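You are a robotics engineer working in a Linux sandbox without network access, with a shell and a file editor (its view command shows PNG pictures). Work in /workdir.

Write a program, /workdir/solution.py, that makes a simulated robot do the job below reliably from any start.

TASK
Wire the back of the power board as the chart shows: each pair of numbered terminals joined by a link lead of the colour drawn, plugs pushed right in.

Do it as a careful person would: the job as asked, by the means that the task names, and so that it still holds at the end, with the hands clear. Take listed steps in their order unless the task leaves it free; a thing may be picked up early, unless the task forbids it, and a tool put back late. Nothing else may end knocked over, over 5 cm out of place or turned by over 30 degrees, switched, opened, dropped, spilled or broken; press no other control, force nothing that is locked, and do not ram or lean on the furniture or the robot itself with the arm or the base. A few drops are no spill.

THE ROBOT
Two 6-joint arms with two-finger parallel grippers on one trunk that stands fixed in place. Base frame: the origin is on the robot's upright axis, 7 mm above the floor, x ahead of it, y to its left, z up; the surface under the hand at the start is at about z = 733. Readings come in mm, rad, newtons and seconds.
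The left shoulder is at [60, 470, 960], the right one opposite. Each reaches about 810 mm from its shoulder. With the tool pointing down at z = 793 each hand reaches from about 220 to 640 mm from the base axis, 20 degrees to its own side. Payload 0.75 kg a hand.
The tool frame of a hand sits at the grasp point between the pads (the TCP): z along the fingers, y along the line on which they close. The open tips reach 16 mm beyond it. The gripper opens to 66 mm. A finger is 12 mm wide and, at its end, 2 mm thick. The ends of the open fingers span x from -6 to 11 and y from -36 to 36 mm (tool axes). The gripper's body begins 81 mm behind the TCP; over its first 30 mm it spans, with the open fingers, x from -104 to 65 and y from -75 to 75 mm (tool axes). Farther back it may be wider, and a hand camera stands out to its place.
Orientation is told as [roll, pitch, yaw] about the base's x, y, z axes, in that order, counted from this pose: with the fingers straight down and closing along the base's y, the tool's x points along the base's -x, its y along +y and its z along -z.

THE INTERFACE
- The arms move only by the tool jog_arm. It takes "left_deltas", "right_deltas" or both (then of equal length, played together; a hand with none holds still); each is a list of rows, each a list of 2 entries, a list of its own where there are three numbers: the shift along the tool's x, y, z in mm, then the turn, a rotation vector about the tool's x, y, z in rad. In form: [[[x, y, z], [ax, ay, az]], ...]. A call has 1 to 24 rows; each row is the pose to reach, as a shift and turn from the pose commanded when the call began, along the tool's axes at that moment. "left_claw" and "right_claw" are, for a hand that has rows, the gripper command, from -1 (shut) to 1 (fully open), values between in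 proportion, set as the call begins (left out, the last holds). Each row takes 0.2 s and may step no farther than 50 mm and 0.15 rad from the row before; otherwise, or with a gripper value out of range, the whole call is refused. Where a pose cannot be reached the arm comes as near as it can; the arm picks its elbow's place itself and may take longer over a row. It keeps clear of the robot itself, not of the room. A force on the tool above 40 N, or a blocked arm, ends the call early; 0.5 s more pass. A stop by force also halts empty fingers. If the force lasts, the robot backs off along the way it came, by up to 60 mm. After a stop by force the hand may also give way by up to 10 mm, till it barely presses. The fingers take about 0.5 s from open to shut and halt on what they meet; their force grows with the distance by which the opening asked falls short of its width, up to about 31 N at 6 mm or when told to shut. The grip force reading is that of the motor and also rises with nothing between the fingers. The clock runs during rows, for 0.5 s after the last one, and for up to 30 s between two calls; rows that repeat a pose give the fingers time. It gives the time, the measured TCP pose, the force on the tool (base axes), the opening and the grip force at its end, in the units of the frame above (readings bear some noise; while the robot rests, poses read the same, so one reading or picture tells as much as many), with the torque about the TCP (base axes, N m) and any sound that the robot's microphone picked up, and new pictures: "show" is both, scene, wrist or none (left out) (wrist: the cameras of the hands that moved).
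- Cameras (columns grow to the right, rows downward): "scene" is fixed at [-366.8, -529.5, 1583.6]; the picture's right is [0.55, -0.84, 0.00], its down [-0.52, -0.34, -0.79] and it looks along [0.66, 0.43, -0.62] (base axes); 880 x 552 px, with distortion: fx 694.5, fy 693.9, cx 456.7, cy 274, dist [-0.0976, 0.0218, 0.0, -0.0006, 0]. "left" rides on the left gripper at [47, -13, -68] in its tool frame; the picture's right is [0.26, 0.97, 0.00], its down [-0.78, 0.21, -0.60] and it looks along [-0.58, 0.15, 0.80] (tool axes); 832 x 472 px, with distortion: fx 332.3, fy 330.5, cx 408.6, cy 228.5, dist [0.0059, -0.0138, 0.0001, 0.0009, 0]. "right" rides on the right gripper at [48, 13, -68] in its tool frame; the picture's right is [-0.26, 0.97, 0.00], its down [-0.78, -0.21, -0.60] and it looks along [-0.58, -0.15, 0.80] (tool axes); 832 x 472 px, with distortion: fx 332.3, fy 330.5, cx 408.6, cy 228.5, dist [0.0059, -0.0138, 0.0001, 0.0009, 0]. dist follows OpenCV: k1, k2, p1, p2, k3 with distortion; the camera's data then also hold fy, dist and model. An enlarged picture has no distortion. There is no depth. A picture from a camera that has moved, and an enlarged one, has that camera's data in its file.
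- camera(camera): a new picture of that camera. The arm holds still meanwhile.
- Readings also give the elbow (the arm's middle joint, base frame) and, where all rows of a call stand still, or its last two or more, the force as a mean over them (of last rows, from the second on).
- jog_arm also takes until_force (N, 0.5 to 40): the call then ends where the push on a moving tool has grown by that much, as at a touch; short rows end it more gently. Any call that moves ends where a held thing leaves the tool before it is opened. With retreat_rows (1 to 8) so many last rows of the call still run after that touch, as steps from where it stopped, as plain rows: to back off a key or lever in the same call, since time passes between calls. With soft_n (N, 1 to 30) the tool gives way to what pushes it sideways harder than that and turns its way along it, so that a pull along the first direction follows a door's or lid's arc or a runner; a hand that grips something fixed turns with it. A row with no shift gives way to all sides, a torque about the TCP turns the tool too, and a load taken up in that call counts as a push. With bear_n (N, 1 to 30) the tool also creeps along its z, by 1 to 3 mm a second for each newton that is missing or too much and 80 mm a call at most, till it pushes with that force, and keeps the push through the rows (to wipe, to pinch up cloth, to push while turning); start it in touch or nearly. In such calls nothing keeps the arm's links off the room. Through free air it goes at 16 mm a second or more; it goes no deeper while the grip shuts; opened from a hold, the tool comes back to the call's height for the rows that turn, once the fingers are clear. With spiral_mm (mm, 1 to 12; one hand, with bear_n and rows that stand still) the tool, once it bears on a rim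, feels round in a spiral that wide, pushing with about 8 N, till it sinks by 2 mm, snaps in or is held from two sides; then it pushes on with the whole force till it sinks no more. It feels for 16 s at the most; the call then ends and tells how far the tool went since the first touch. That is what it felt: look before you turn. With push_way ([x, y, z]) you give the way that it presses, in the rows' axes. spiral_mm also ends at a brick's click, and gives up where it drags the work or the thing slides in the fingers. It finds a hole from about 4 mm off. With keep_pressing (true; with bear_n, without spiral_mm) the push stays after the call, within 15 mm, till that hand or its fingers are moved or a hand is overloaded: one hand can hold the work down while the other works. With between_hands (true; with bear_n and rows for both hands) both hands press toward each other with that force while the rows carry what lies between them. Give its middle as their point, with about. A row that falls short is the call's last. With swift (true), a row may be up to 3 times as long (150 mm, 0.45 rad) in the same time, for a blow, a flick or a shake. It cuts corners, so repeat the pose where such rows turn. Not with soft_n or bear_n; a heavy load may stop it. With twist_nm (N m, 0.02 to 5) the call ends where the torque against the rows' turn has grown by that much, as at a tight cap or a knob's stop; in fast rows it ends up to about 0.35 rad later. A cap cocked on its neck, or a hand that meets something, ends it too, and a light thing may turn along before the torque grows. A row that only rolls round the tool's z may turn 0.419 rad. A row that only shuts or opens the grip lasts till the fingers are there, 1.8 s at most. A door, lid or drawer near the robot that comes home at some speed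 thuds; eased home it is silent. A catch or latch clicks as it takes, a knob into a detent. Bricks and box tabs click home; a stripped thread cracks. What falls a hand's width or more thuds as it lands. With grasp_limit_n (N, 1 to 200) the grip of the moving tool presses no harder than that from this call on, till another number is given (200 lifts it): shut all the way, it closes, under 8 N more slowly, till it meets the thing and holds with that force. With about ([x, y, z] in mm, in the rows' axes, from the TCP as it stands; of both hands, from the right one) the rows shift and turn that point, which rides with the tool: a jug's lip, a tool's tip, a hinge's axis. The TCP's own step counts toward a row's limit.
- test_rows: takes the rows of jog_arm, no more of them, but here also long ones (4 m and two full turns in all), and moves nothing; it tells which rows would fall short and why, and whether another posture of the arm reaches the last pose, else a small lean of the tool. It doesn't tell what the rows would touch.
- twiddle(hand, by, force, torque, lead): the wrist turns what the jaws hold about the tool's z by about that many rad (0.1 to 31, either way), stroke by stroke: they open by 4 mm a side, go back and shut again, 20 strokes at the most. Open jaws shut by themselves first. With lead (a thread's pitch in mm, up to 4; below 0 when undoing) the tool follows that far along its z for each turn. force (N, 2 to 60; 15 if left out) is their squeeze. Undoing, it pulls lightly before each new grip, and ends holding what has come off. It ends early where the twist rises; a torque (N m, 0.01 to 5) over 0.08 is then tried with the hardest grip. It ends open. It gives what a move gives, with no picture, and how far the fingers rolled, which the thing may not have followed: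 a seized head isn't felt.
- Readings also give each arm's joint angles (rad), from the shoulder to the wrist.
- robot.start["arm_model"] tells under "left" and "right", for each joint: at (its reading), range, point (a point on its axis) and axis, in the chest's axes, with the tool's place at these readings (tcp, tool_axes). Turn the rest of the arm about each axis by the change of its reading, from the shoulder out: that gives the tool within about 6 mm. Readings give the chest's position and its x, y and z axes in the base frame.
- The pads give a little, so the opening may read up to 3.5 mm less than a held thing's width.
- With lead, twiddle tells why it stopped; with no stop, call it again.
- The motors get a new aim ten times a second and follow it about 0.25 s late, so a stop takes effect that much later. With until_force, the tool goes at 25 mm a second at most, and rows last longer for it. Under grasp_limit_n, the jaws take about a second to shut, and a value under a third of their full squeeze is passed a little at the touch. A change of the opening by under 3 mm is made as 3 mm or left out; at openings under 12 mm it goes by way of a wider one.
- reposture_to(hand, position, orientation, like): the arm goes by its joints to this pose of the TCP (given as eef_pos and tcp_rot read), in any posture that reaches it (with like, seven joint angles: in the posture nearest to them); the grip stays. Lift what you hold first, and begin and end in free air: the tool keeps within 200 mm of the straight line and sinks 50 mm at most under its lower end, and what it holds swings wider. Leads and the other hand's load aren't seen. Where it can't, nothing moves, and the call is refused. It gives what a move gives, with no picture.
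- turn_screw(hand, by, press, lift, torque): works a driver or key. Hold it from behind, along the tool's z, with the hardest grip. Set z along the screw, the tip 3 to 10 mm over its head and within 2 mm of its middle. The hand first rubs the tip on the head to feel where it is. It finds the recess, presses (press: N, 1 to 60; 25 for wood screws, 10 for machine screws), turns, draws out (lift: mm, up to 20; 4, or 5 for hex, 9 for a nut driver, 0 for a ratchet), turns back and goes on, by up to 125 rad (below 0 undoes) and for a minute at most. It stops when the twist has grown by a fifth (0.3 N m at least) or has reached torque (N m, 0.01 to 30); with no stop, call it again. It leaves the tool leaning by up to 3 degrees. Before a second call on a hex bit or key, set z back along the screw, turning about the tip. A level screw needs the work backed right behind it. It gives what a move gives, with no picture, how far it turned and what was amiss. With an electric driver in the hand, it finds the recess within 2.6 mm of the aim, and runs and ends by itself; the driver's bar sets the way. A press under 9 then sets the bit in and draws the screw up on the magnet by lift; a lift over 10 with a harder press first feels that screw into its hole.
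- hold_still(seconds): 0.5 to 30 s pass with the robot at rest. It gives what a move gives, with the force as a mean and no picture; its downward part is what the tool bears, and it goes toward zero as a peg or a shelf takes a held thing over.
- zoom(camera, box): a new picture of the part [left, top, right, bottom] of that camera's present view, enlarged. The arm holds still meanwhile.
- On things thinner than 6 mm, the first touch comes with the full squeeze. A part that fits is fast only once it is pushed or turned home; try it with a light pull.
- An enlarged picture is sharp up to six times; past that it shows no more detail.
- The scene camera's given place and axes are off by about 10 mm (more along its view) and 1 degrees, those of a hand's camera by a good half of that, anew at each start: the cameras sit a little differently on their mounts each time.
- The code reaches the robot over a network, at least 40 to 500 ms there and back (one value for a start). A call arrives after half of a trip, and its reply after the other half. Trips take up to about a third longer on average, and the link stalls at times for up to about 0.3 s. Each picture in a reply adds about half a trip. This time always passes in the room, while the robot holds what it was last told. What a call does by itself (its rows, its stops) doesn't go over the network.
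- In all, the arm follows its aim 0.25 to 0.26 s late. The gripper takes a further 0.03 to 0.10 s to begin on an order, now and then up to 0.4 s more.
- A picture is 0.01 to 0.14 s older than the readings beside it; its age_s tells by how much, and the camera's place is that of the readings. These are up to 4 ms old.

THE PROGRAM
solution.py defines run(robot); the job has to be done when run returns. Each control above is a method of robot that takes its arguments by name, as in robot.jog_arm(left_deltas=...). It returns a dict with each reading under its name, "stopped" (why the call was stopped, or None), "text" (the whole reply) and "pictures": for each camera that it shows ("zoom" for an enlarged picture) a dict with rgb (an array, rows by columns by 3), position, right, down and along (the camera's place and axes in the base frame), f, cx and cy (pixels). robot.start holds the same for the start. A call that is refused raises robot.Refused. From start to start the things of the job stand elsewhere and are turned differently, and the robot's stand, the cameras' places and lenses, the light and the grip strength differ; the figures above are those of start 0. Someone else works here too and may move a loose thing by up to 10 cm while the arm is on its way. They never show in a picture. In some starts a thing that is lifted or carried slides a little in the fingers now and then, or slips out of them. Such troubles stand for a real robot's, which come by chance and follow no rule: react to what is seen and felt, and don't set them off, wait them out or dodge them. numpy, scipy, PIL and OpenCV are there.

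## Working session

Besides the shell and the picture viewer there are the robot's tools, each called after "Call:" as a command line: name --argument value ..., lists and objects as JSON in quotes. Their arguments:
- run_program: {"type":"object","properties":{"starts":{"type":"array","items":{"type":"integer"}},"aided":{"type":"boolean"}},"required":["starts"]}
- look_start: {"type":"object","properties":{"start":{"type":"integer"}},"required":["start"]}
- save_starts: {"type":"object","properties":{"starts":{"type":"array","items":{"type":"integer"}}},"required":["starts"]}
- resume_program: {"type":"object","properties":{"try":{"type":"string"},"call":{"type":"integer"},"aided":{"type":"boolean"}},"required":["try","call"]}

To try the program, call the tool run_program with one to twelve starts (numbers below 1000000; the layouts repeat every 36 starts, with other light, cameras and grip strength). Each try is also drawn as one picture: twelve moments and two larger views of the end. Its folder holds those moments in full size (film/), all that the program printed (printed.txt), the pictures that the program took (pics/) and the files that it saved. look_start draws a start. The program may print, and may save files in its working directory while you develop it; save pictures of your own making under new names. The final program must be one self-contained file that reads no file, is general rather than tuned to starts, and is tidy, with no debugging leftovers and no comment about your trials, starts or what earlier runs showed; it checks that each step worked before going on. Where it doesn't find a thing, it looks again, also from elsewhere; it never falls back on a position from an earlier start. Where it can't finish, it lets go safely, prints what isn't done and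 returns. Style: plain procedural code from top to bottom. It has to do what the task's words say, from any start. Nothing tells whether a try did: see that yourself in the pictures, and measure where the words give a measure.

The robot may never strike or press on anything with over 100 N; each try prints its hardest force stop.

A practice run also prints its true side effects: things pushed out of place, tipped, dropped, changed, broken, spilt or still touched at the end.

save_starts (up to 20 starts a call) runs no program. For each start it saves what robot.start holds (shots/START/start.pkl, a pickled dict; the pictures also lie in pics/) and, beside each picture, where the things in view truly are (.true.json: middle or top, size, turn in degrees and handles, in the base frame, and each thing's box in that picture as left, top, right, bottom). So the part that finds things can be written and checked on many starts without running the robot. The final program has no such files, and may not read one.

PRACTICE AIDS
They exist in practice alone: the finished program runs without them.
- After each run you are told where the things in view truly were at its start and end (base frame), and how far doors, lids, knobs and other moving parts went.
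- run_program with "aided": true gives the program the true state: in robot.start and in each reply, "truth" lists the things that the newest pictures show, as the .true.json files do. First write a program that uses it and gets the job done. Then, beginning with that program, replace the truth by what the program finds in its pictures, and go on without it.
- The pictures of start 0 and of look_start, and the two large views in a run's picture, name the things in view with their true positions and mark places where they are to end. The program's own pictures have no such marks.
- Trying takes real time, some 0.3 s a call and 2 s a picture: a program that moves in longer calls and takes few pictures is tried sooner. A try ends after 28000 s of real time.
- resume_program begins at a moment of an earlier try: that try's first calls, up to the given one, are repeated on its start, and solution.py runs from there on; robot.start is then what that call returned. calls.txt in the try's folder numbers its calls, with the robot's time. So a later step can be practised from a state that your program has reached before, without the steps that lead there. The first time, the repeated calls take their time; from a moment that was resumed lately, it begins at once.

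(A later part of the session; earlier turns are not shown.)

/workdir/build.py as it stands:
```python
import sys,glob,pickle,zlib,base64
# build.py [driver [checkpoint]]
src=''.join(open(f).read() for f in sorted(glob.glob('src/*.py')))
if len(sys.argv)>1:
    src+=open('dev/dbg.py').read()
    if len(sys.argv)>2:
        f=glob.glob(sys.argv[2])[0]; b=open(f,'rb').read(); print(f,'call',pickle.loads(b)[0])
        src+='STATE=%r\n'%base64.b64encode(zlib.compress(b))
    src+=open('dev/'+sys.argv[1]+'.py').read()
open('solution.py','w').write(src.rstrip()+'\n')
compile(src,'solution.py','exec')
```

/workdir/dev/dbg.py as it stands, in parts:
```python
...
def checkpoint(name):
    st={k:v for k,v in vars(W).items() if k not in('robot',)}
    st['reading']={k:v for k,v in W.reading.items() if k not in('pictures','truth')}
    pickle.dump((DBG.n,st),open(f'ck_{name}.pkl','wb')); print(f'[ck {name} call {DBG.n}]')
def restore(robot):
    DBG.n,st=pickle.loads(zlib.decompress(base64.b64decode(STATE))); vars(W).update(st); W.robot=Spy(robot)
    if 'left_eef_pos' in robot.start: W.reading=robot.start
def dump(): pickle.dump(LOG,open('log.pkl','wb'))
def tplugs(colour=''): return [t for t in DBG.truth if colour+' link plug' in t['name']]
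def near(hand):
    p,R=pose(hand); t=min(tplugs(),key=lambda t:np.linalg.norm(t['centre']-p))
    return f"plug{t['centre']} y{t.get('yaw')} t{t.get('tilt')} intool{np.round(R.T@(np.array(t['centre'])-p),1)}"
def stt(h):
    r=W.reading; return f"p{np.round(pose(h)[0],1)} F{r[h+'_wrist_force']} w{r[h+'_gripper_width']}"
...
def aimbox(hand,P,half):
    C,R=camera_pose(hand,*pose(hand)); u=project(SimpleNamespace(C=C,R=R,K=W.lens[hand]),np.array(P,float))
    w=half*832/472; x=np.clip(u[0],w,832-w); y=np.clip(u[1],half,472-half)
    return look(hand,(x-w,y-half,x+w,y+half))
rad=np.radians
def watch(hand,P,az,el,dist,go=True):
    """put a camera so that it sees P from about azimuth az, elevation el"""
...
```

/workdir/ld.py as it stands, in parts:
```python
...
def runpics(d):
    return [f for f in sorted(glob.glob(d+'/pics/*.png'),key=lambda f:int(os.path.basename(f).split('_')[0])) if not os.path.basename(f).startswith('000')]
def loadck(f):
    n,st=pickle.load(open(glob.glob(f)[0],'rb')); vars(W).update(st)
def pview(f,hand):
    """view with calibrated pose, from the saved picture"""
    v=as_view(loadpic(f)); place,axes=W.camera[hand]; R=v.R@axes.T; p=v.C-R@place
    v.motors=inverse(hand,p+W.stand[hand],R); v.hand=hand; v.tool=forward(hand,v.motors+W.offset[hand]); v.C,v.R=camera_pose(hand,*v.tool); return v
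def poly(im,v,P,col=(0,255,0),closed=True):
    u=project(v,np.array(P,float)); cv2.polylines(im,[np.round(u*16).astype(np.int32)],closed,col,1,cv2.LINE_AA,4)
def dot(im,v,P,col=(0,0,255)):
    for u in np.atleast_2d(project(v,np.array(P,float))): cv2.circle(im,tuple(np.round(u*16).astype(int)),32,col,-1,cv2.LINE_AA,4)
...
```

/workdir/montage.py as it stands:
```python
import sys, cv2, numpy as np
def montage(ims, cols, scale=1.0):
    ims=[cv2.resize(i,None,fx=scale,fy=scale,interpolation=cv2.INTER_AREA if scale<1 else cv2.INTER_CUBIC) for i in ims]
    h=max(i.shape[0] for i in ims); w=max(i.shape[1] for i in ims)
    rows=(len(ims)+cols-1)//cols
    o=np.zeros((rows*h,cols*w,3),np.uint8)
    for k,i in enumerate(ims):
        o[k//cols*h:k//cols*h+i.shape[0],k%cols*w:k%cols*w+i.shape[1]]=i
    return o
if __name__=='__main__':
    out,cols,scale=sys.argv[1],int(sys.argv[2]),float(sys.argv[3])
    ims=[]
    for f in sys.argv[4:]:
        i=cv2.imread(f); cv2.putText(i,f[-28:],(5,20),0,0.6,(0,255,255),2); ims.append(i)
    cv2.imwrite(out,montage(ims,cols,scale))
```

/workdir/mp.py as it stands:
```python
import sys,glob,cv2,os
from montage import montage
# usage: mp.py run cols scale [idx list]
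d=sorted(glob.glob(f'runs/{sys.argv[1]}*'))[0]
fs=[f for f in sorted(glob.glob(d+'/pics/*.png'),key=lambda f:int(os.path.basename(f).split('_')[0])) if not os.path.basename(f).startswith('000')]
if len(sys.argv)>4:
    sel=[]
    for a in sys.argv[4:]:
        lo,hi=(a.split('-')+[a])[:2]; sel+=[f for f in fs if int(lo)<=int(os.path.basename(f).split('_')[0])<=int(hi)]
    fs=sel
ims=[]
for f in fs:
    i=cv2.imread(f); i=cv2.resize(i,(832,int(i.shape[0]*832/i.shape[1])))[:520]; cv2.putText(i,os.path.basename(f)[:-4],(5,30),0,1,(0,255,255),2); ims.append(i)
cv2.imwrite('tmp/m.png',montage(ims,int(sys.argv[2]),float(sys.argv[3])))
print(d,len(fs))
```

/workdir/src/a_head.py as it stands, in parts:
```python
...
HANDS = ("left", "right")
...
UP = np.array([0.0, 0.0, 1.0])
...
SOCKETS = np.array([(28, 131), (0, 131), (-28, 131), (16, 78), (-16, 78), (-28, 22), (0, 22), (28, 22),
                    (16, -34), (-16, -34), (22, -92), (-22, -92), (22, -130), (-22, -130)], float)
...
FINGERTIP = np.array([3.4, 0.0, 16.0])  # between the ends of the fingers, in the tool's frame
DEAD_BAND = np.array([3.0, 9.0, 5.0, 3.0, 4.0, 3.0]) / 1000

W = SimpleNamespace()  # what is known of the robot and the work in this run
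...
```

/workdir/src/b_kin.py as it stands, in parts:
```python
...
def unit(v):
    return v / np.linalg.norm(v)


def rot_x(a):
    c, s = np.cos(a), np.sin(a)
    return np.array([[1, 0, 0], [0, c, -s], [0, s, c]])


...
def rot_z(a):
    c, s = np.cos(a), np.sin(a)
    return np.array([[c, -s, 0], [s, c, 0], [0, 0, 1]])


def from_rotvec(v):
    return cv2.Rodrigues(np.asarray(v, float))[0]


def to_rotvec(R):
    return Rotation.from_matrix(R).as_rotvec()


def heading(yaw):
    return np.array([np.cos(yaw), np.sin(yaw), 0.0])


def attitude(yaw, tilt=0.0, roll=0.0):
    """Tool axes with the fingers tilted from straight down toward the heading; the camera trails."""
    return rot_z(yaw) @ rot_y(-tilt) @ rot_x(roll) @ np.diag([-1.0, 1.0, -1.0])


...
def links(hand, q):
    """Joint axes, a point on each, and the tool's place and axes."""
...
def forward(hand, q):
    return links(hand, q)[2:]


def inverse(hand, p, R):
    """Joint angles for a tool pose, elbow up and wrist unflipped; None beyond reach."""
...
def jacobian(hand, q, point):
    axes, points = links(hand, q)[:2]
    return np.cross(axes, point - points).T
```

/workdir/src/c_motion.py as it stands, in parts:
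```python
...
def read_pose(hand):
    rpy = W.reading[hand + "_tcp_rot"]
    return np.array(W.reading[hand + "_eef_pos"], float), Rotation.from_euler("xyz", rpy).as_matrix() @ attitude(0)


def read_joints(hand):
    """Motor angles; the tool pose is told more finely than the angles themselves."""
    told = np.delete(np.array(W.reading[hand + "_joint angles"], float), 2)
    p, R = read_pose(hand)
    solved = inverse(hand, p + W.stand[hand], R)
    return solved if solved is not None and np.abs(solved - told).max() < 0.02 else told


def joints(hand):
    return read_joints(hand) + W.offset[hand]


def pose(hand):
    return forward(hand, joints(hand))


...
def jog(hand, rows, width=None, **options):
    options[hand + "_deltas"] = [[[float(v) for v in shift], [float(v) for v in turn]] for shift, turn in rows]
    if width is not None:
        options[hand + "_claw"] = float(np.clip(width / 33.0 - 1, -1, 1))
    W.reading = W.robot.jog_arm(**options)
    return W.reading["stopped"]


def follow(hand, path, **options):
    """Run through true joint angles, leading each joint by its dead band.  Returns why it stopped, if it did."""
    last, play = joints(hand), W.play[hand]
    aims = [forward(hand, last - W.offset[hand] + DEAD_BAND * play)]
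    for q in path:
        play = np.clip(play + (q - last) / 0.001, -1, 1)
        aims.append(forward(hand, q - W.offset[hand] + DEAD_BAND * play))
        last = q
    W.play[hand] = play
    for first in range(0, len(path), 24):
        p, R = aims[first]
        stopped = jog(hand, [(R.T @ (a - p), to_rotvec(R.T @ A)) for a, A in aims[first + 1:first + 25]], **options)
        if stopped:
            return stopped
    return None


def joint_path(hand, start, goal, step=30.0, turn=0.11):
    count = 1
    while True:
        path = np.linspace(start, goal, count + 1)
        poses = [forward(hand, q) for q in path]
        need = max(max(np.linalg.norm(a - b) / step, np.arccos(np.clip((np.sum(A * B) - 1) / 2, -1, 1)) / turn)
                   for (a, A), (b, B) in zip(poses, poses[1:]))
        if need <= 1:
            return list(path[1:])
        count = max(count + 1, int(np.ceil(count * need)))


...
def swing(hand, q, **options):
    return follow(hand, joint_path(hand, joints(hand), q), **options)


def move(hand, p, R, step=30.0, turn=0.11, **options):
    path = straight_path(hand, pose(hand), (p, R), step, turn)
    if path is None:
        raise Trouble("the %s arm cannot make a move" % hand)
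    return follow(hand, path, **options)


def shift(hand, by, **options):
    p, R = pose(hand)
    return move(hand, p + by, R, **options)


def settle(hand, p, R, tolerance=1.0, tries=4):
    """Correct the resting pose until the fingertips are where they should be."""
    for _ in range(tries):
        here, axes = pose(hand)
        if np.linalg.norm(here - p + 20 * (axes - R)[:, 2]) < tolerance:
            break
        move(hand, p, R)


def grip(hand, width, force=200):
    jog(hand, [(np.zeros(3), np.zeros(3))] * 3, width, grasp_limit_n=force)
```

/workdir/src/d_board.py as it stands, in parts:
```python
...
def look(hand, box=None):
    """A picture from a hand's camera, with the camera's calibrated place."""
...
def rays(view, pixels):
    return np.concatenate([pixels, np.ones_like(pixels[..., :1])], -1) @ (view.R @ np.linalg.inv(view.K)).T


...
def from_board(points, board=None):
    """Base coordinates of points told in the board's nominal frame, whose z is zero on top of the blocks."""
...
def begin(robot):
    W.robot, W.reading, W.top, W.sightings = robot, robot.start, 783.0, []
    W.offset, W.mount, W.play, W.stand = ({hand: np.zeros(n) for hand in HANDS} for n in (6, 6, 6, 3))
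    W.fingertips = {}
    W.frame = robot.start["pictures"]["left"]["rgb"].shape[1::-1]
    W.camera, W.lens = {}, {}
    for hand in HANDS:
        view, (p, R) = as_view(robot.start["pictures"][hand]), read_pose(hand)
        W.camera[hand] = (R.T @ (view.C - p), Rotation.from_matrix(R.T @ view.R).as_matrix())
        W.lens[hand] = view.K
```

View /workdir/tmp/m.png

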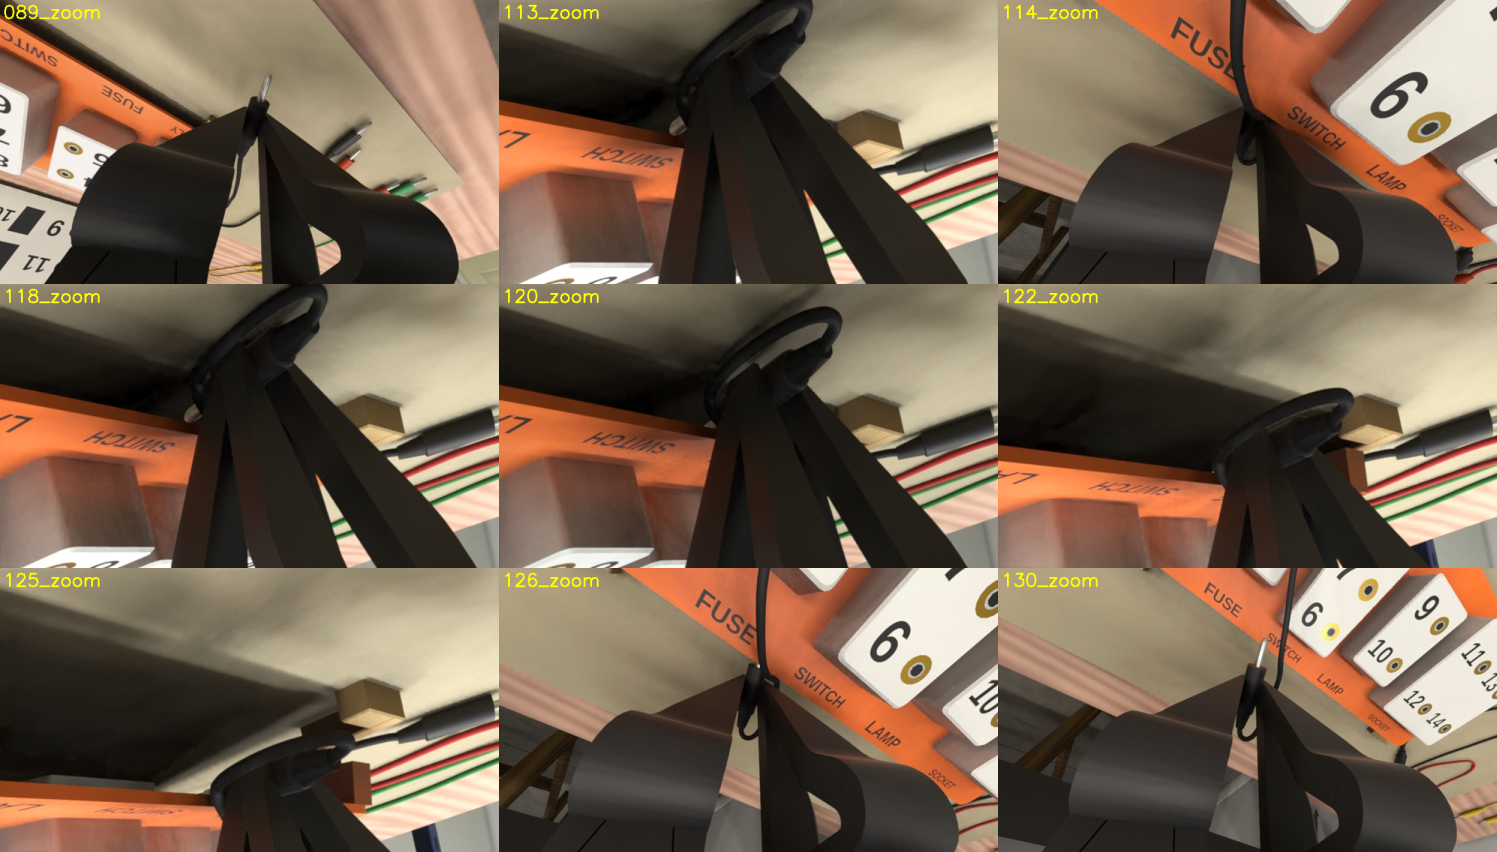

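```bash
cd /workdir && cat > t11.py <<'E'
exec(open('ld.py').read()); loadck('tmp/ck_held.pkl'); W.stand={h:np.zeros(3) for h in HANDS}
L=lambda r:pickle.load(open(glob.glob(f'runs/{r}*/log.pkl')[0],'rb'))
st=pickle.load(open('shots/1/start.pkl','rb'))
def gtau(h,q):
    ax,pts,p,R=links(h,q); e,w,o=pts[2],pts[3],pts[0]
    m=[(0.8,o+(e-o)*.66,1),(0.75,e+(w-e)*.63,2),(0.85,w+R@[-12,0,95],5)]; t=np.zeros(6)
    for mass,c,last in m:
        for j in range(last+1): t[j]+=np.cross((c-pts[j])/1000,[0,0,-9.81*mass])@ax[j]
    return t
rows=[]
for chain in (L('008')+L('009'),L('008')+[l for l in L('009') if l[0]<=70]+L('012'),L('008')+[l for l in L('009') if l[0]<=70]+L('010')):
    W.reading=st; h='left'; p,R=read_pose(h)
    for n,name,kw,out in chain:
        if name!='jog_arm' or h+'_deltas' not in kw: continue
        d,r=kw[h+'_deltas'][-1]; p=p+R@d; R=R@from_rotvec(r); W.reading=out
        q=read_joints(h); qc=inverse(h,p,R); ax,pts,tp,_=links(h,q)
        tau=np.cross(ax,(tp-pts)/1000)@out[h+'_wrist_force']+ax@out[h+'_moment']
        if not rows or n>70 or len(rows)<n: rows.append((n,qc-q,tau,gtau(h,q)))
dq,tau,g=[np.array([r[k] for r in rows]) for k in(1,2,3)]
for j in range(6):
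    A=np.c_[tau[:,j],g[:,j],np.ones(len(g))]; c=np.linalg.lstsq(A,dq[:,j],rcond=None)[0]
    print(j,'k',-1/c[0],'g',c[1]*1000,'c',c[2]*1000,'res mrad',np.std(A@c-dq[:,j])*1000,'sd',np.std(dq[:,j])*1000)
for r in rows[::3]: print(r[0],np.round(r[1]*1000),np.round(r[2],2))
E
python3 t11.py; grep -n "stopped\|text" -m3 runs/012*/calls.txt; python3 -c "
import pickle;l=pickle.load(open('/workdir/runs/012_start1/log.pkl','rb'));print(l[-4][3]['text']); print(l[-4][3].keys())"
```

```text
0 k 71.60780320636339 g 0.0 c 1.2567392505827326 res mrad 5.943455709094157 sd 16.28279426342323
1 k 227.50278239445908 g -1.2366052223385344 c 3.9979717389987037 res mrad 10.306906857690947 sd 17.56127567707862
2 k 246.55089434182108 g 0.08197934433560047 c -0.14379490012232285 res mrad 4.8286020413199 sd 10.159773897821838
3 k 71.17113555730225 g 3.5388371355765225 c 0.999542821215519 res mrad 6.4599279284796225 sd 10.391919574068657
4 k 335.82827982574946 g -1.8759404136443043 c -3.946819557854312 res mrad 5.841736123090828 sd 6.578610837675656
5 k 29.300633135533488 g -0.8456078086171595 c 0.04885671286950941 res mrad 7.257434404326433 sd 7.551844140106418
2 [  3.  -1.   6. -10. -13.  12.] [-0.2  -0.03  1.71  0.43  1.31  0.02]
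8 [-2. -3.  4. -4. -5.  4.] [-1.27  0.7   2.11  0.23  1.9  -0.02]
14 [  4. -19. -10.   2.   1.   2.] [ 0.26  1.54  0.9  -0.29 -0.08 -0.03]
20 [ -6. -14.   6.  31.  -2. -35.] [ 0.28  0.57 -1.51  0.08 -0.69 -0.05]
26 [  0. -29.  12.  -1. -11.   8.] [ 0.82 -0.14 -2.21 -0.2  -1.7   0.  ]
50 [  0.   8.  -2.   2. -12.   3.] [-0.12  0.16  1.55 -0.07  1.04 -0.02]
53 [-1. -6. -7.  6. -3. -1.] [ 0.34  1.15  1.18 -0.01  0.3  -0.04]
57 [ 5.  9.  7. -0. -5. -1.] [-0.45 -2.03 -0.98 -0.03  0.1   0.04]
60 [  1. -12.  -3.  -4.  -6.  -5.] [0.18 0.84 0.74 0.06 0.35 0.02]
64 [  3.  14.   4. -10. -12.  13.] [ 0.32 -3.02 -0.74  0.2   0.51 -0.01]
67 [ 3. 18.  0. -3. -5.  4.] [-0.01 -4.5  -1.31 -0.06  0.65 -0.11]
72 [-5. 10. -9.  1. -2. -2.] [ 0.5  -0.66  0.87 -0.38  0.68 -0.03]
77 [ -2.   9.  -3.   4.  -2. -10.] [ 0.99 -2.08 -0.08 -0.09  1.01  0.01]
81 [-17. -14.  14.  -2.  -4.  -2.] [ 0.55  0.1  -1.41  0.58 -0.17  0.09]
87 [  2. -18. -12.  -6.   1.   4.] [-0.26  2.31  0.98 -0.21 -0.14  0.03]
50 [  0.   8.  -2.   2. -12.   3.] [-0.12  0.16  1.55 -0.07  1.04 -0.02]
53 [-1. -6. -7.  6. -3. -1.] [ 0.34  1.15  1.18 -0.01  0.3  -0.04]
57 [ 5.  9.  7. -0. -5. -1.] [-0.45 -2.03 -0.98 -0.03  0.1   0.04]
60 [  1. -12.  -3.  -4.  -6.  -5.] [0.18 0.84 0.74 0.06 0.35 0.02]
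64 [  3.  14.   4. -10. -12.  13.] [ 0.32 -3.02 -0.74  0.2   0.51 -0.01]
67 [ 3. 18.  0. -3. -5.  4.] [-0.01 -4.5  -1.31 -0.06  0.65 -0.11]
74 [ 5.  4. -1.  3. -3. -1.] [ 0.17  0.1   1.17 -0.06  0.77 -0.02]
77 [ -0. -19.   2.   9.  -8.  -9.] [-0.26  1.05  0.08 -0.11 -0.21 -0.02]
80 [ -2.   4.   6.   5. -13.  -8.] [-0.02  0.13  1.12  0.08  0.83  0.08]
83 [  1.  13.   6.   7. -12.   7.] [-0.11 -6.77 -2.7  -0.02  0.49 -0.12]
86 [-47.  19.  -2.  -8. -14.  -1.] [ 2.99 -4.89  1.11  0.78  2.52 -0.13]
89 [-54.   2.  17. -21.  -9.  11.] [ 4.06 -5.53 -3.78  1.38 -0.7  -0.05]
95 [-24. -34. -10.  -1.   4.  -1.] [ 1.94  3.89  0.83  0.62 -0.84 -0.  ]
102 [  3. -41. -13.  -2.  -7.  -6.] [-0.03  4.64  2.68 -0.08  0.4   0.03]
71 [ -3. -19.   7.   6.  -2.  -4.] [-0.85  1.23 -0.68  0.04 -0.93 -0.04]
74 [  1. -16.  -7.  -6.   5.   1.] [-0.19  1.66  0.48 -0.08 -0.6   0.07]
77 [-14.  21.  15. -14. -13.  -3.] [ 0.71 -5.28 -2.42  0.71  1.37  0.02]
80 [-32.  34.  28. -33. -20.  -3.] [  2.09 -10.52  -6.86   2.2    2.56   0.13]
86 [-50.  -0.  18. -28.  -8.  15.] [ 3.09 -2.15 -3.82  1.35  0.83  0.11]
93 [-18. -19. -17.   3. -12.  -8.] [ 1.13  3.16  4.   -0.41  1.34  0.09]
time: 144.8
left_eef_pos: [451.9, 137.7, 793.6]
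left_tcp_rot: [0.094, -0.042, -2.683]
left_wrist_force: [-0.4, 0.4, -8.5]
left_mean force: [0.27, 0.29, -8.28]
left_moment: [0.07, 0.17, 0.01]
left_gripper_width: 8.6
left_grip_force: 29.0
left_joint angles: [0.674, 0.719, 0.0, 1.391, 0.094, 0.965, -2.059]
left_elbow: [250.1, 319.1, 1145.9]
right_eef_pos: [424.1, -24.6, 833.7]
right_tcp_rot: [0.072, -1.072, 1.117]
right_wrist_force: [-2.7, -4.3, 2.3]
right_mean force: [-3.37, -4.18, 2.62]
right_moment: [0.11, -0.03, 0.11]
right_gripper_width: 66.0
right_grip_force: 0.1
right_joint angles: [0.754, 0.639, 0.0, 1.838, 2.285, 0.524, -2.543]
right_elbow: [224.9, -315.1, 1164.9]
left joints allow a turn about the tool's z of: [0.873, -5.061]
chest position: [-0.0, 0.0, 960.0]
chest axes: [[1.0, 0.0, 0.0], [0.0, 1.0, -0.0001], [0.0, 0.0001, 1.0]]
dict_keys(['stopped', 'text', 'time', 'left_eef_pos', 'left_tcp_rot', 'left_wrist_force', 'left_mean force', 'left_moment', 'left_gripper_width', 'left_grip_force', 'left_joint angles', 'left_elbow', 'right_eef_pos', 'right_tcp_rot', 'right_wrist_force', 'right_mean force', 'right_moment', 'right_gripper_width', 'right_grip_force', 'right_joint angles', 'right_elbow', "left joints allow a turn about the tool's z of", 'chest position', 'chest axes', 'truth'])
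```

```bash
cd /workdir && python3 - <<'E'
s=open('src/c_motion.py').read()
old=s[s.index('def follow('):s.index('def joint_path(')]
new='''def follow(hand, path, strain=None, **options):
    """Run through true joint angles, leading each joint by its dead band.  Returns why it stopped, if it did.

    The joints are springs: what the arm falls short by adds up as strain, and stays unless another is asked for.
    """
    last, play, before = joints(hand), W.play[hand], W.strain[hand]
    change = 0 * before if strain is None else strain - before
    aims = [forward(hand, last - W.offset[hand] + before + DEAD_BAND * play)]
    for row, q in enumerate(path, 1):
        q = q + change * row / len(path)
        play = np.clip(play + (q - last) / 0.001, -1, 1)
        aims.append(forward(hand, q - W.offset[hand] + before + DEAD_BAND * play))
        last = q
    for first in range(0, len(path), 24):
        p, R = aims[first]
        stopped = jog(hand, [(R.T @ (a - p), to_rotvec(R.T @ A)) for a, A in aims[first + 1:first + 25]], **options)
        if stopped:
            W.play[hand], W.strain[hand] = np.zeros(6), np.zeros(6)
            return stopped
    W.play[hand], W.strain[hand] = play, before + last - joints(hand)
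    return None


def strain_for(hand, point, force):
    """The joints' strain with which the tool pushes with this force (N) at this point."""
    return jacobian(hand, joints(hand), point).T @ force / 1000 / STIFFNESS


'''
s=s.replace(old,new)
s=s.replace('''            break
        move(hand, p, R)
''','''            break
        move(hand, p, R)
    W.strain[hand] = np.zeros(6)
''')
open('src/c_motion.py','w').write(s)
s=open('src/a_head.py').read()
s=s.replace('DEAD_BAND =','STIFFNESS = np.array([68.0, 260.0, 250.0, 70.0, 150.0, 30.0])  # N m per rad\nDEAD_BAND =')
open('src/a_head.py','w').write(s)
s=open('src/d_board.py').read()
s=s.replace('''    W.offset, W.mount, W.play, W.stand = ({hand: np.zeros(n) for hand in HANDS} for n in (6, 6, 6, 3))''','''    W.offset, W.mount, W.play, W.strain, W.stand = ({hand: np.zeros(n) for hand in HANDS} for n in (6, 6, 6, 6, 3))''')
open('src/d_board.py','w').write(s)
s=open('dev/dbg.py').read()
s=s.replace("    if 'left_eef_pos' in robot.start:","    if not hasattr(W,'strain'): W.strain={h:np.zeros(6) for h in HANDS}\n    if 'left_eef_pos' in robot.start:")
s=s.replace("""return f"p{np.round(pose(h)[0],1)} F{r[h+'_wrist_force']} w{r[h+'_gripper_width']}\"""","""return f"p{np.round(pose(h)[0],1)} F{r[h+'_wrist_force']} w{r[h+'_gripper_width']} s{np.round(W.strain[h]*1000).astype(int)}\"""")
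s+='''def lean_of(hand):
    """in-hand angle of the nearest plug from truth"""
    p,R=pose(hand); t=min(tplugs(),key=lambda t:np.linalg.norm(t['centre']-p)); a,b=rad(t.get('yaw',0)-90),rad(t['tilt'])
    c=[R.T@(s*heading(a)*np.sin(b)-UP*np.cos(b)) for s in(1,-1)]; c+=[-x for x in c]; d=min([x for x in c if x[0]+x[2]>0],key=lambda d:abs(d[1]))
    return 'inhand %.0f/%.0f'%(np.degrees(np.arctan2(d[0],d[2])),np.degrees(d[1]))
'''
open('dev/dbg.py','w').write(s)
E
cat > dev/e8.py <<'E'
def run(robot):
    restore(robot); h='left'
    F=rot_z(W.board[3]-np.pi/2)@rot_x(rad(18)); tip=from_board([-68,141.5,-36]); G=np.array([3.4,0,11.2]); L=24
    def PP(tilt,lean,gap=0,dz=0):
        R=F@attitude(0,rad(tilt)); g=tip+F@[L*np.sin(rad(lean))+gap,0,L*np.cos(rad(lean))+dz]
        return g-R@G,R
    watch('right',tip+UP*15,0.7,0.3,300)
    swing(h,inverse(h,*PP(35,55,6,70))); move(h,*PP(35,55,6,25)); settle(h,*PP(35,55,6,25)); move(h,*PP(35,55,5,1),step=8); settle(h,*PP(35,55,5,0),tries=1); print(stt(h),near(h),lean_of(h))
    aimbox('right',tip+UP*15,40); look(h)
    checkpoint('atwall')
    grip(h,0,7)
    for tilt,lean,gap in [(35,55,0),(35,40,-1),(35,25,-1),(32,10,-1),(28,0,-1),(28,0,-1)]:
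        n=PP(tilt,lean,gap); move(h,*n,step=3,turn=.05)
        aimbox('right',tip+UP*15,40); print(tilt,lean,stt(h),F.T@(pose(h)[0]-n[0]),lean_of(h))
    grip(h,0); move(h,*PP(28,0,4),strain=np.zeros(6),step=2); print(stt(h),lean_of(h)); move(h,*PP(28,0,4,50)); look(h); print(stt(h),near(h),lean_of(h))
    checkpoint('piv'); dump()
E
python3 build.py e8 tmp/ck_held.pkl
```

```text
tmp/ck_held.pkl call 70
```

Call:
resume_program --try "009_start1" --call 70 --aided true

```text
start 1: the program ran to its end; ended at 141 s after 30 calls; force stops 0; side effects: pw black1 b is still touched; pw black1 lead is still touched; picture: runs/013_start1/film.png
truly, at the start (base frame, mm): yellow link lead middle [718.0, 501.0, 732.0]; yellow link plug middle [652.0, 546.0, 735.0], turned 67.0 degrees; yellow link plug middle [639.0, 516.0, 735.0], turned 67.0 degrees; green link lead middle [478.0, 468.0, 744.0]; green link plug middle [363.0, 466.0, 747.0], turned 99.0 degrees; green link plug middle [367.0, 435.0, 747.0], turned 95.0 degrees; red link lead middle [461.0, 403.0, 744.0]; red link plug middle [390.0, 425.0, 747.0], turned 95.0 degrees; red link plug middle [396.0, 355.0, 747.0], turned 110.0 degrees; black link lead middle [490.0, 338.0, 744.0]; black link plug middle [379.0, 329.0, 747.0], turned 100.0 degrees; black link plug middle [400.0, 241.0, 747.0], turned 121.0 degrees; yellow link lead middle [594.0, -442.0, 732.0]; yellow link plug middle [505.0, -420.0, 735.0], turned 94.0 degrees; yellow link plug middle [531.0, -487.0, 735.0], turned 93.0 degrees; black link lead middle [562.0, -141.0, 744.0]
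truly, at the end (base frame, mm): yellow link lead middle [718.0, 501.0, 732.0]; yellow link plug middle [652.0, 546.0, 735.0], turned 67.0 degrees; yellow link plug middle [639.0, 516.0, 735.0], turned 67.0 degrees; green link lead middle [478.0, 468.0, 744.0]; green link plug middle [363.0, 466.0, 747.0], turned 100.0 degrees; green link plug middle [367.0, 435.0, 747.0], turned 95.0 degrees; red link lead middle [462.0, 403.0, 744.0]; red link plug middle [390.0, 425.0, 747.0], turned 95.0 degrees; red link plug middle [397.0, 355.0, 747.0], turned 111.0 degrees; black link lead middle [487.0, 273.0, 783.0]; black link plug middle [377.0, 335.0, 747.0], turned 89.0 degrees; black link plug middle [428.0, 223.0, 810.0], turned 56.0 degrees; yellow link lead middle [594.0, -442.0, 732.0]; yellow link plug middle [505.0, -420.0, 735.0], turned 94.0 degrees; yellow link plug middle [531.0, -487.0, 735.0], turned 93.0 degrees; black link lead middle [563.0, -141.0, 744.0]
watch [  0.7   0.3 300. ]
p[440.7 211.7 774.7] F[-19.2, 10.9, 25.3] w8.5 s[0 0 0 0 0 0] plug[453.0, 200.0, 763.0] y27.0 t60 intool[-2.2  6.4 19.5] inhand -19/6
[ck atwall call 83]
35 55 p[441.  211.6 774.2] F[-5.5, -0.2, 20.3] w9.4 s[-13   6  10 -11  -4  15] [8.34 2.88 5.57] inhand -21/6
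35 40 p[435.7 222.9 768.9] F[5.0, -7.1, 3.0] w9.2 s[-18  -4  15 -16  -5  23] [ 1.67 -2.32 -2.97] inhand -11/5
35 25 p[433.3 231.  773.4] F[3.8, -6.1, 0.9] w9.4 s[-18  -7  15  10   0  -7] [-1.34 -2.13 -1.63] inhand 16/8
32 10 p[432.  238.3 773.9] F[3.9, -6.6, -1.3] w9.1 s[-15 -12  10   7   5 -10] [-3.42 -2.26 -3.14] inhand 20/-3
28 0 p[431.8 238.6 774.8] F[2.8, -5.6, -2.5] w9.2 s[-16 -20   9  -6   5   5] [-0.38 -2.22 -2.76] inhand 16/-3
28 0 p[431.5 239.3 775. ] F[2.2, -5.1, -4.3] w9.1 s[-16 -26  11  34   6 -34] [-1.1  -2.27 -2.54] inhand 15/-3
p[434.1 236.2 774. ] F[-12.2, 5.6, 15.1] w8.6 s[  4 -10   4  28   4 -25] inhand 16/-4
p[417.  232.  819.5] F[4.2, -2.6, -3.6] w8.6 s[  1 -25   9  65   5 -71] plug[428.0, 223.0, 810.0] y56.0 t18 intool[-3.8  6.4 15.4] inhand 15/-3
[ck piv call 100]
```

```bash
cd /workdir && python3 mp.py 013 3 0.5
```

```text
runs/013_start1 10
```

View /workdir/tmp/m.png

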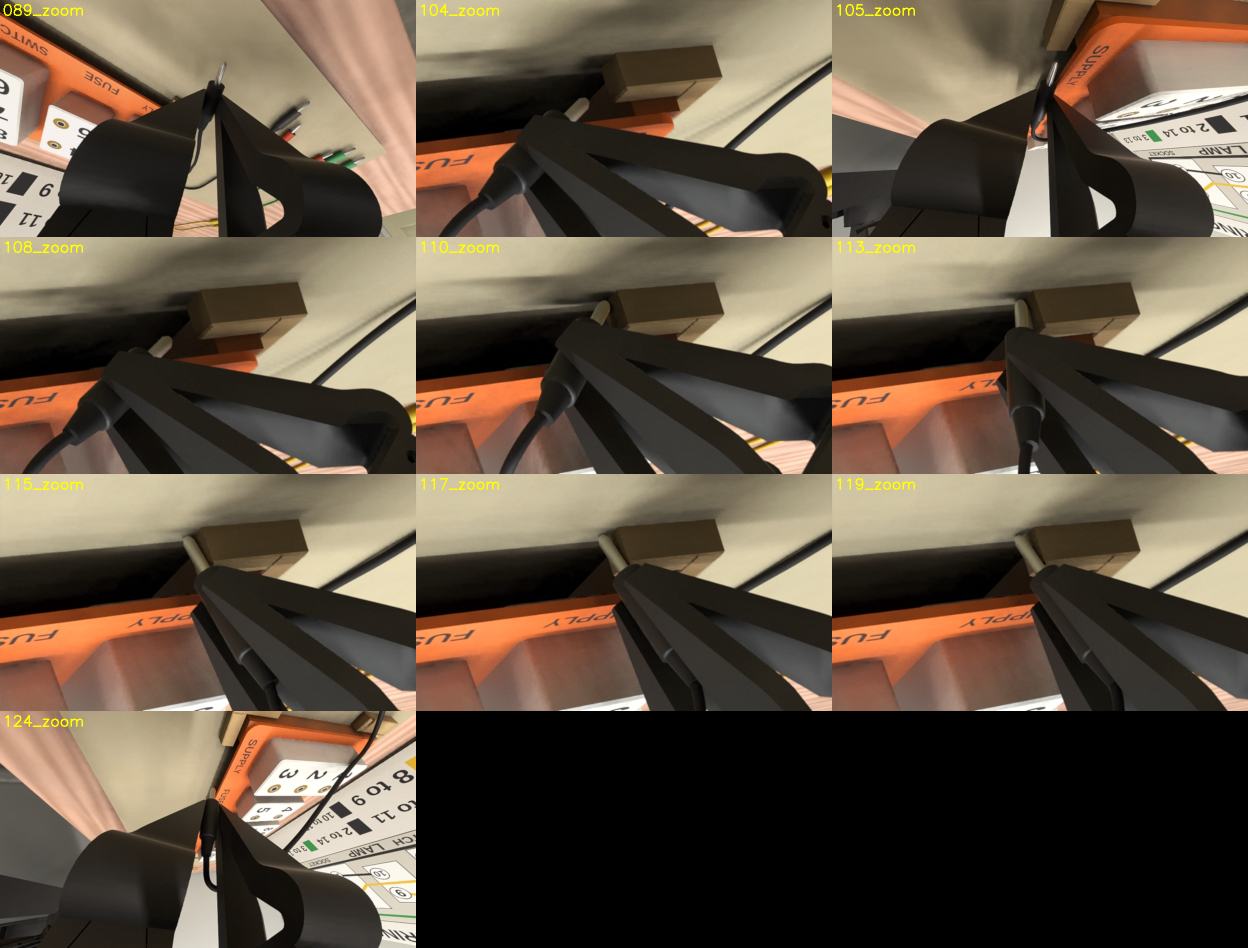

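```bash
cd /workdir && cat > dev/e10.py <<'E'
def run(robot):
    restore(robot); h='left'; S=from_board(SOCKETS[1]); R=attitude(rad(-50),rad(16)); T=np.array([3.4+26*np.sin(rad(16)),0,11.2+26*np.cos(rad(16))])
    move(h,S+UP*50-R@T,R); settle(h,S+UP*30-R@T,R); aimbox(h,pose(h)[0]+R@T,100)
    move(h,S+UP*8-R@T,R,step=10); settle(h,S+UP*8-R@T,R); print(stt(h),near(h),lean_of(h),joints(h))
    aimbox(h,S+UP*8,80); aimbox('right',S+UP*15,40)
    checkpoint('hover'); dump()
E
python3 build.py e10 runs/013_start1/ck_piv.pkl
```

```text
runs/013_start1/ck_piv.pkl call 100
```

Call:
resume_program --try "013_start1" --call 100 --aided true

```text
start 1: the program ran to its end; ended at 153 s after 13 calls; force stops 0; side effects: pw black1 b is still touched; pw black1 lead is still touched; picture: runs/014_start1/film.png
truly, at the start (base frame, mm): yellow link lead middle [718.0, 501.0, 732.0]; yellow link plug middle [652.0, 546.0, 735.0], turned 67.0 degrees; yellow link plug middle [639.0, 516.0, 735.0], turned 67.0 degrees; green link lead middle [478.0, 468.0, 744.0]; green link plug middle [363.0, 466.0, 747.0], turned 99.0 degrees; green link plug middle [367.0, 435.0, 747.0], turned 95.0 degrees; red link lead middle [461.0, 403.0, 744.0]; red link plug middle [390.0, 425.0, 747.0], turned 95.0 degrees; red link plug middle [396.0, 355.0, 747.0], turned 110.0 degrees; black link lead middle [490.0, 338.0, 744.0]; black link plug middle [379.0, 329.0, 747.0], turned 100.0 degrees; black link plug middle [400.0, 241.0, 747.0], turned 121.0 degrees; yellow link lead middle [594.0, -442.0, 732.0]; yellow link plug middle [505.0, -420.0, 735.0], turned 94.0 degrees; yellow link plug middle [531.0, -487.0, 735.0], turned 93.0 degrees; black link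 lead middle [562.0, -141.0, 744.0]
truly, at the end (base frame, mm): yellow link lead middle [718.0, 501.0, 732.0]; yellow link plug middle [652.0, 546.0, 735.0], turned 67.0 degrees; yellow link plug middle [639.0, 516.0, 735.0], turned 67.0 degrees; green link lead middle [478.0, 468.0, 744.0]; green link plug middle [363.0, 466.0, 747.0], turned 100.0 degrees; green link plug middle [367.0, 435.0, 747.0], turned 95.0 degrees; red link lead middle [462.0, 403.0, 744.0]; red link plug middle [390.0, 425.0, 747.0], turned 95.0 degrees; red link plug middle [397.0, 356.0, 747.0], turned 111.0 degrees; black link lead middle [528.0, 288.0, 783.0]; black link plug middle [379.0, 340.0, 747.0], turned -102.0 degrees; black link plug middle [522.0, 225.0, 815.0], turned 99.0 degrees; yellow link lead middle [594.0, -442.0, 732.0]; yellow link plug middle [505.0, -420.0, 735.0], turned 94.0 degrees; yellow link plug middle [531.0, -487.0, 735.0], turned 93.0 degrees; black link lead middle [563.0, -141.0, 744.0]
p[512.5 235.7 824.4] F[5.0, -3.0, -3.2] w8.6 s[0 0 0 0 0 0] plug[522.0, 225.0, 815.0] y99.0 t7 intool[-11.2   0.4  13. ] inhand 12/6 [ 0.43  0.56  1.6   0.17  0.74 -0.56]
[ck hover call 113]
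```

```bash
cd /workdir && cat > t8.py <<'E'
exec(open('ld.py').read()); loadck('runs/014_start1/ck_hover.pkl'); ims=[]
fs=runpics('runs/014_start1')[-3:]; p,R=pose('left'); T=np.array([3.4+26*np.sin(rad(16)),0,11.2+26*np.cos(rad(16))])
for f,h in zip(fs,('left','left','right')):
    v=pview(f,h); im=v.rgb[...,::-1].copy(); dot(im,v,from_board(SOCKETS)); 
    if h=='left': p,R=v.tool
    poly(im,v,p+np.array([T,[3.4,0,11.2]])@R.T); ims.append(im)
cv2.imwrite('tmp/m.png',montage(ims,2,1))
E
python3 t8.py
```

```text
(no output)
```

View /workdir/tmp/m.png

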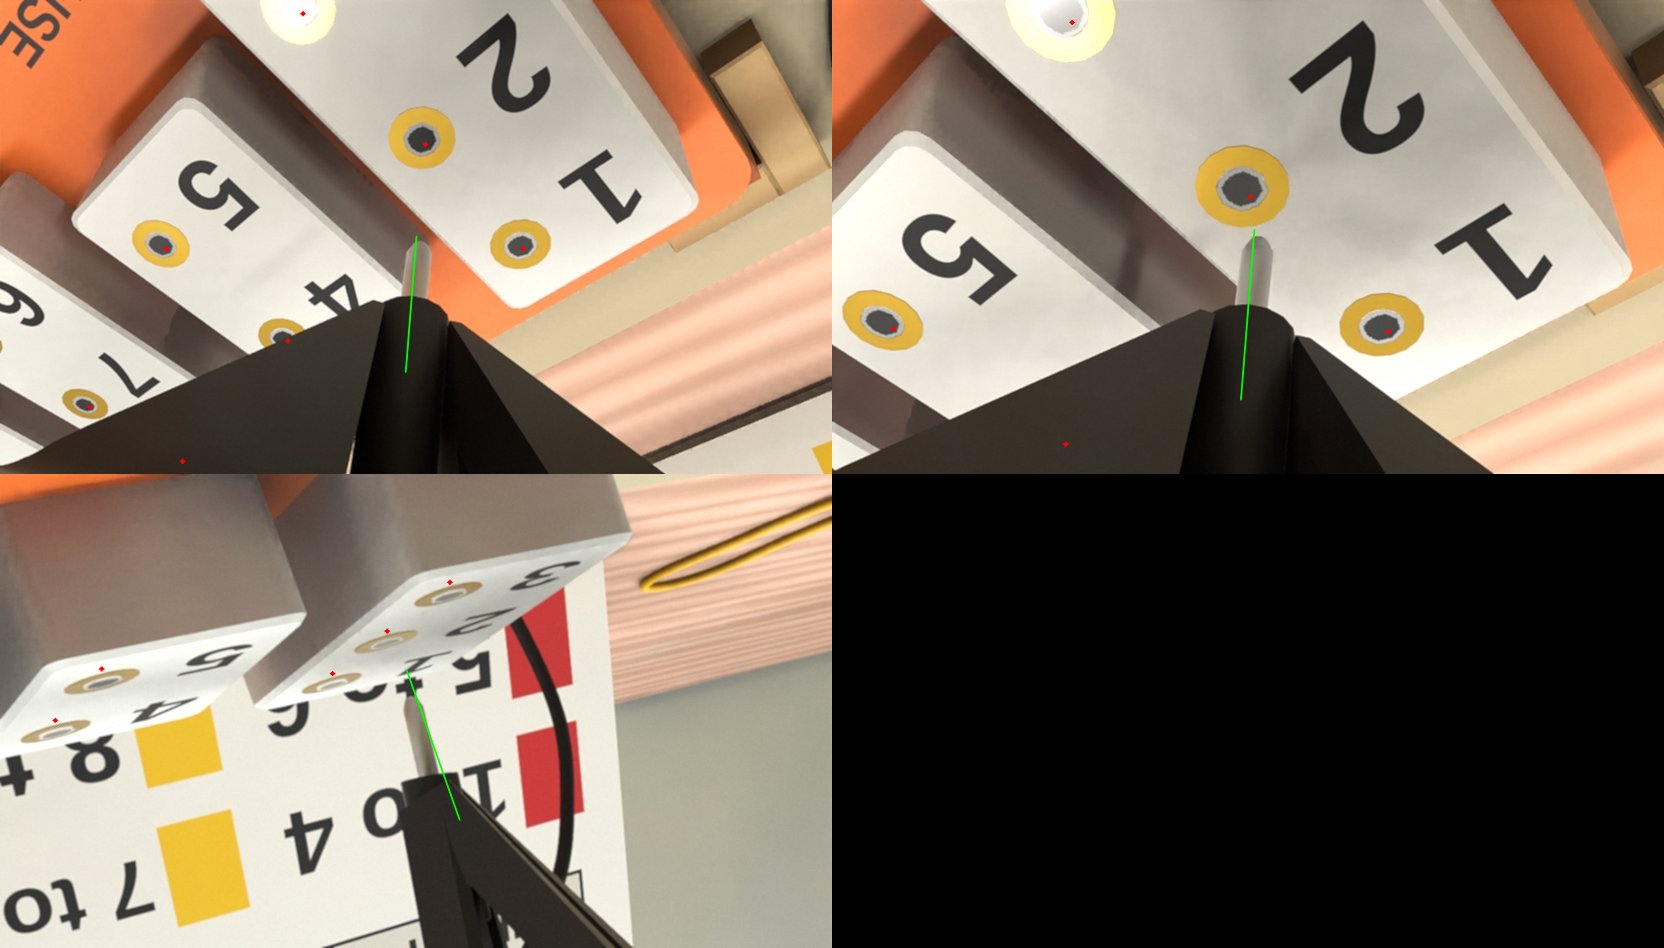

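```bash
cd /workdir && cat > t8.py <<'E'
exec(open('ld.py').read()); loadck('runs/014_start1/ck_hover.pkl')
fs=runpics('runs/014_start1')[-2:]; a=pview(fs[0],'left'); b=pview(fs[1],'right'); S=from_board(SOCKETS[1]); p,R=a.tool
def fix(v,u):
    d=unit(rays(v,np.array(u,float))); e=S-v.C; v.C=v.C+e-d*(e@d); print('shift',e-d*(e@d))
fix(a,(1242-832,187)); fix(b,(386,642-474))
def tri(ua,ub):
    A=np.zeros((3,3)); y=np.zeros(3)
    for v,u in((a,ua),(b,ub)):
        d=unit(rays(v,np.array(u,float))); M=np.eye(3)-np.outer(d,d); A+=M; y+=M@v.C
    return np.linalg.solve(A,y)
c=tri((424,251),(413,706-474)); s=tri((419,345),(430,777-474))
print(c-S,R.T@(c-p),R.T@(s-p),unit(c-s))
E
python3 t8.py
```

```text
shift [1.28 0.32 0.57]
shift [-0.64  0.48 -1.68]
[ 1.5   1.6  10.98] [ 8.94  1.63 32.46] [ 3.91  2.35 21.17] [-0.13  0.07 -0.99]
```

```bash
cd /workdir && cat > dev/e11.py <<'E'
def run(robot):
    restore(robot); h='left'; S=from_board(SOCKETS[1]); R=attitude(rad(-50),rad(16)); T=np.array([8.94,1.63,32.46+1.5])
    def tip(): p,A=pose(h); return p+A@T-S
    for off in ([3,0,0],[0,-2.2,0],[-1.5,0,0]):
        P=S+off-R@T
        move(h,P+UP*3,R,strain=np.zeros(6),step=5); settle(h,P+UP*3,R,tolerance=.5); print('hover',off,tip(),stt(h))
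        for z,f in ((-1,0),(-3,3),(-3,6)):
            move(h,P+UP*z,R,strain=strain_for(h,S,-UP*f),step=2); print('  ',z,f,tip(),stt(h))
        aimbox(h,S,50)
        if tip()[2]<-2.5: break
    for z,f in ((-8,6),(-14,6),(-15,12),(-15,20),(-15,28)):
        t=tip(); move(h,S+[t[0],t[1],z]-R@T,R,strain=strain_for(h,S,-UP*f),step=2); print('  ',z,f,tip(),stt(h),W.reading.get('sound'),near(h))
    aimbox('right',S+UP*15,40)
    move(h,*pose(h),strain=np.zeros(6)); print(tip(),stt(h)); grip(h,20); shift(h,-R[:,2]*60); aimbox(h,S+UP*15,80); aimbox('right',S+UP*25,50); print(near(h))
    checkpoint('in'); dump()
E
python3 build.py e11 runs/014_start1/ck_hover.pkl
```

```text
runs/014_start1/ck_hover.pkl call 113
```

Call:
resume_program --try "014_start1" --call 113 --aided true

```text
start 1: the program crashed; ended at 188 s after 34 calls; force stops 0; side effects: pw board is still touched; pw black1 b is still touched; picture: runs/015_start1/film.png
truly, at the start (base frame, mm): yellow link lead middle [718.0, 501.0, 732.0]; yellow link plug middle [652.0, 546.0, 735.0], turned 67.0 degrees; yellow link plug middle [639.0, 516.0, 735.0], turned 67.0 degrees; green link lead middle [478.0, 468.0, 744.0]; green link plug middle [363.0, 466.0, 747.0], turned 99.0 degrees; green link plug middle [367.0, 435.0, 747.0], turned 95.0 degrees; red link lead middle [461.0, 403.0, 744.0]; red link plug middle [390.0, 425.0, 747.0], turned 95.0 degrees; red link plug middle [396.0, 355.0, 747.0], turned 110.0 degrees; black link lead middle [490.0, 338.0, 744.0]; black link plug middle [379.0, 329.0, 747.0], turned 100.0 degrees; black link plug middle [400.0, 241.0, 747.0], turned 121.0 degrees; yellow link lead middle [594.0, -442.0, 732.0]; yellow link plug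 middle [505.0, -420.0, 735.0], turned 94.0 degrees; yellow link plug middle [531.0, -487.0, 735.0], turned 93.0 degrees; black link lead middle [562.0, -141.0, 744.0]
truly, at the end (base frame, mm): yellow link lead middle [718.0, 501.0, 732.0]; yellow link plug middle [652.0, 546.0, 735.0], turned 67.0 degrees; yellow link plug middle [639.0, 516.0, 735.0], turned 67.0 degrees; green link lead middle [478.0, 468.0, 744.0]; green link plug middle [363.0, 466.0, 747.0], turned 100.0 degrees; green link plug middle [367.0, 435.0, 747.0], turned 95.0 degrees; red link lead middle [462.0, 403.0, 744.0]; red link plug middle [390.0, 425.0, 747.0], turned 95.0 degrees; red link plug middle [397.0, 356.0, 747.0], turned 111.0 degrees; black link lead middle [531.0, 277.0, 777.0]; black link plug middle [379.0, 339.0, 747.0], turned -103.0 degrees; black link plug middle [528.0, 210.0, 794.0], turned 78.0 degrees; yellow link lead middle [594.0, -442.0, 732.0]; yellow link plug middle [505.0, -420.0, 735.0], turned 94.0 degrees; yellow link plug middle [531.0, -487.0, 735.0], turned 93.0 degrees; black link lead middle [563.0, -141.0, 744.0]
s[ 1  7  9 -7 -1  2]
   -3 6 [ 1.64 -3.79 -0.85] p[512.1 231.2 814.2] F[0.7, 0.4, 11.2] w8.6 s[ 0 13 12 -5  2 -1]
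hover [-1.5, 0, 0] [ 0.26 -1.1   4.91] p[510.5 233.9 819.9] F[-0.1, -0.1, -0.5] w8.6 s[0 0 0 0 0 0]
   -1 0 [-1.11 -0.21  2.75] p[509.3 234.8 817.8] F[0.8, -0.6, 2.2] w8.6 s[ 1  9 -3 -4 -1  3]
   -3 3 [-2.84  0.3  -0.6 ] p[507.7 235.4 814.4] F[-0.6, 0.6, 4.8] w8.6 s[ 1 16 -7 -8  6  0]
   -3 6 [-2.79  0.22 -0.79] p[507.7 235.2 814.3] F[-0.9, 1.3, 10.7] w8.6 s[ 1 22 -4 -8  8 -1]
   -8 6 [-1.39 -0.45 -1.11] p[508.9 234.6 813.9] F[-0.3, 0.2, 14.7] w8.6 s[ 0 26  7 -2 -2 -8] None plug[518.0, 224.0, 806.0] y100.0 t9 intool[-11.1   0.   11.6]
   -14 6 [ 1.53 -3.94 -3.08] p[511.6 231.2 811.9] F[-7.0, 2.3, 18.7] w8.6 s[ -3  31  12  -2  -4 -11] None plug[522.0, 220.0, 805.0] y101.0 t21 intool[-12.6   0.6  11.1]
   -15 12 [ 3.47 -6.43 -5.18] p[513.4 228.7 809.8] F[-3.9, 1.5, 21.4] w8.6 s[-3 46  8 -3  9 -1] None plug[523.0, 218.0, 803.0] y101.0 t28 intool[-11.7   0.4  10.8]
   -15 20 [ 5.88 -9.23 -9.11] p[515.9 225.8 805.9] F[0.7, -1.8, 20.5] w8.6 s[-4 50 24  0 12 -5] None plug[526.0, 214.0, 800.0] y95.0 t42 intool[-13.1   0.1  10.1]
   -15 28 [  5.66 -10.8  -16.57] p[516.  224.  798.5] F[2.4, -2.7, 21.1] w8.7 s[-4 54 27 -3 22  0] None plug[528.0, 210.0, 794.0] y78.0 t62 intool[-16.5   0.2   9.5]
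Traceback (most recent call last):
  File "solution.py", line 594, in run
    move(h,*pose(h),strain=np.zeros(6)); print(tip(),stt(h)); grip(h,20); shift(h,-R[:,2]*60); aimbox(h,S+UP*15,80); aimbox('right',S+UP*25,50); print(near(h))
    ~~~~^^^^^^^^^^^^^^^^^^^^^^^^^^^^^^^
  File "solution.py", line 222, in move
    return follow(hand, path, **options)
  File "solution.py", line 176, in follow
    stopped = jog(hand, [(R.T @ (a - p), to_rotvec(R.T @ A)) for a, A in aims[first + 1:first + 25]], **options)
  File "solution.py", line 157, in jog
    W.reading = W.robot.jog_arm(**options)
                ~~~~~~~~~~~~~~~^^^^^^^^^^^
  File "solution.py", line 529, in f
    out=getattr(s.r,name)(**kw); DBG.n+=1
Refused: row 1 steps farther than a row can; nothing moved
```

```bash
cd /workdir && python3 mp.py 015 3 0.55
```

```text
runs/015_start1 5
```

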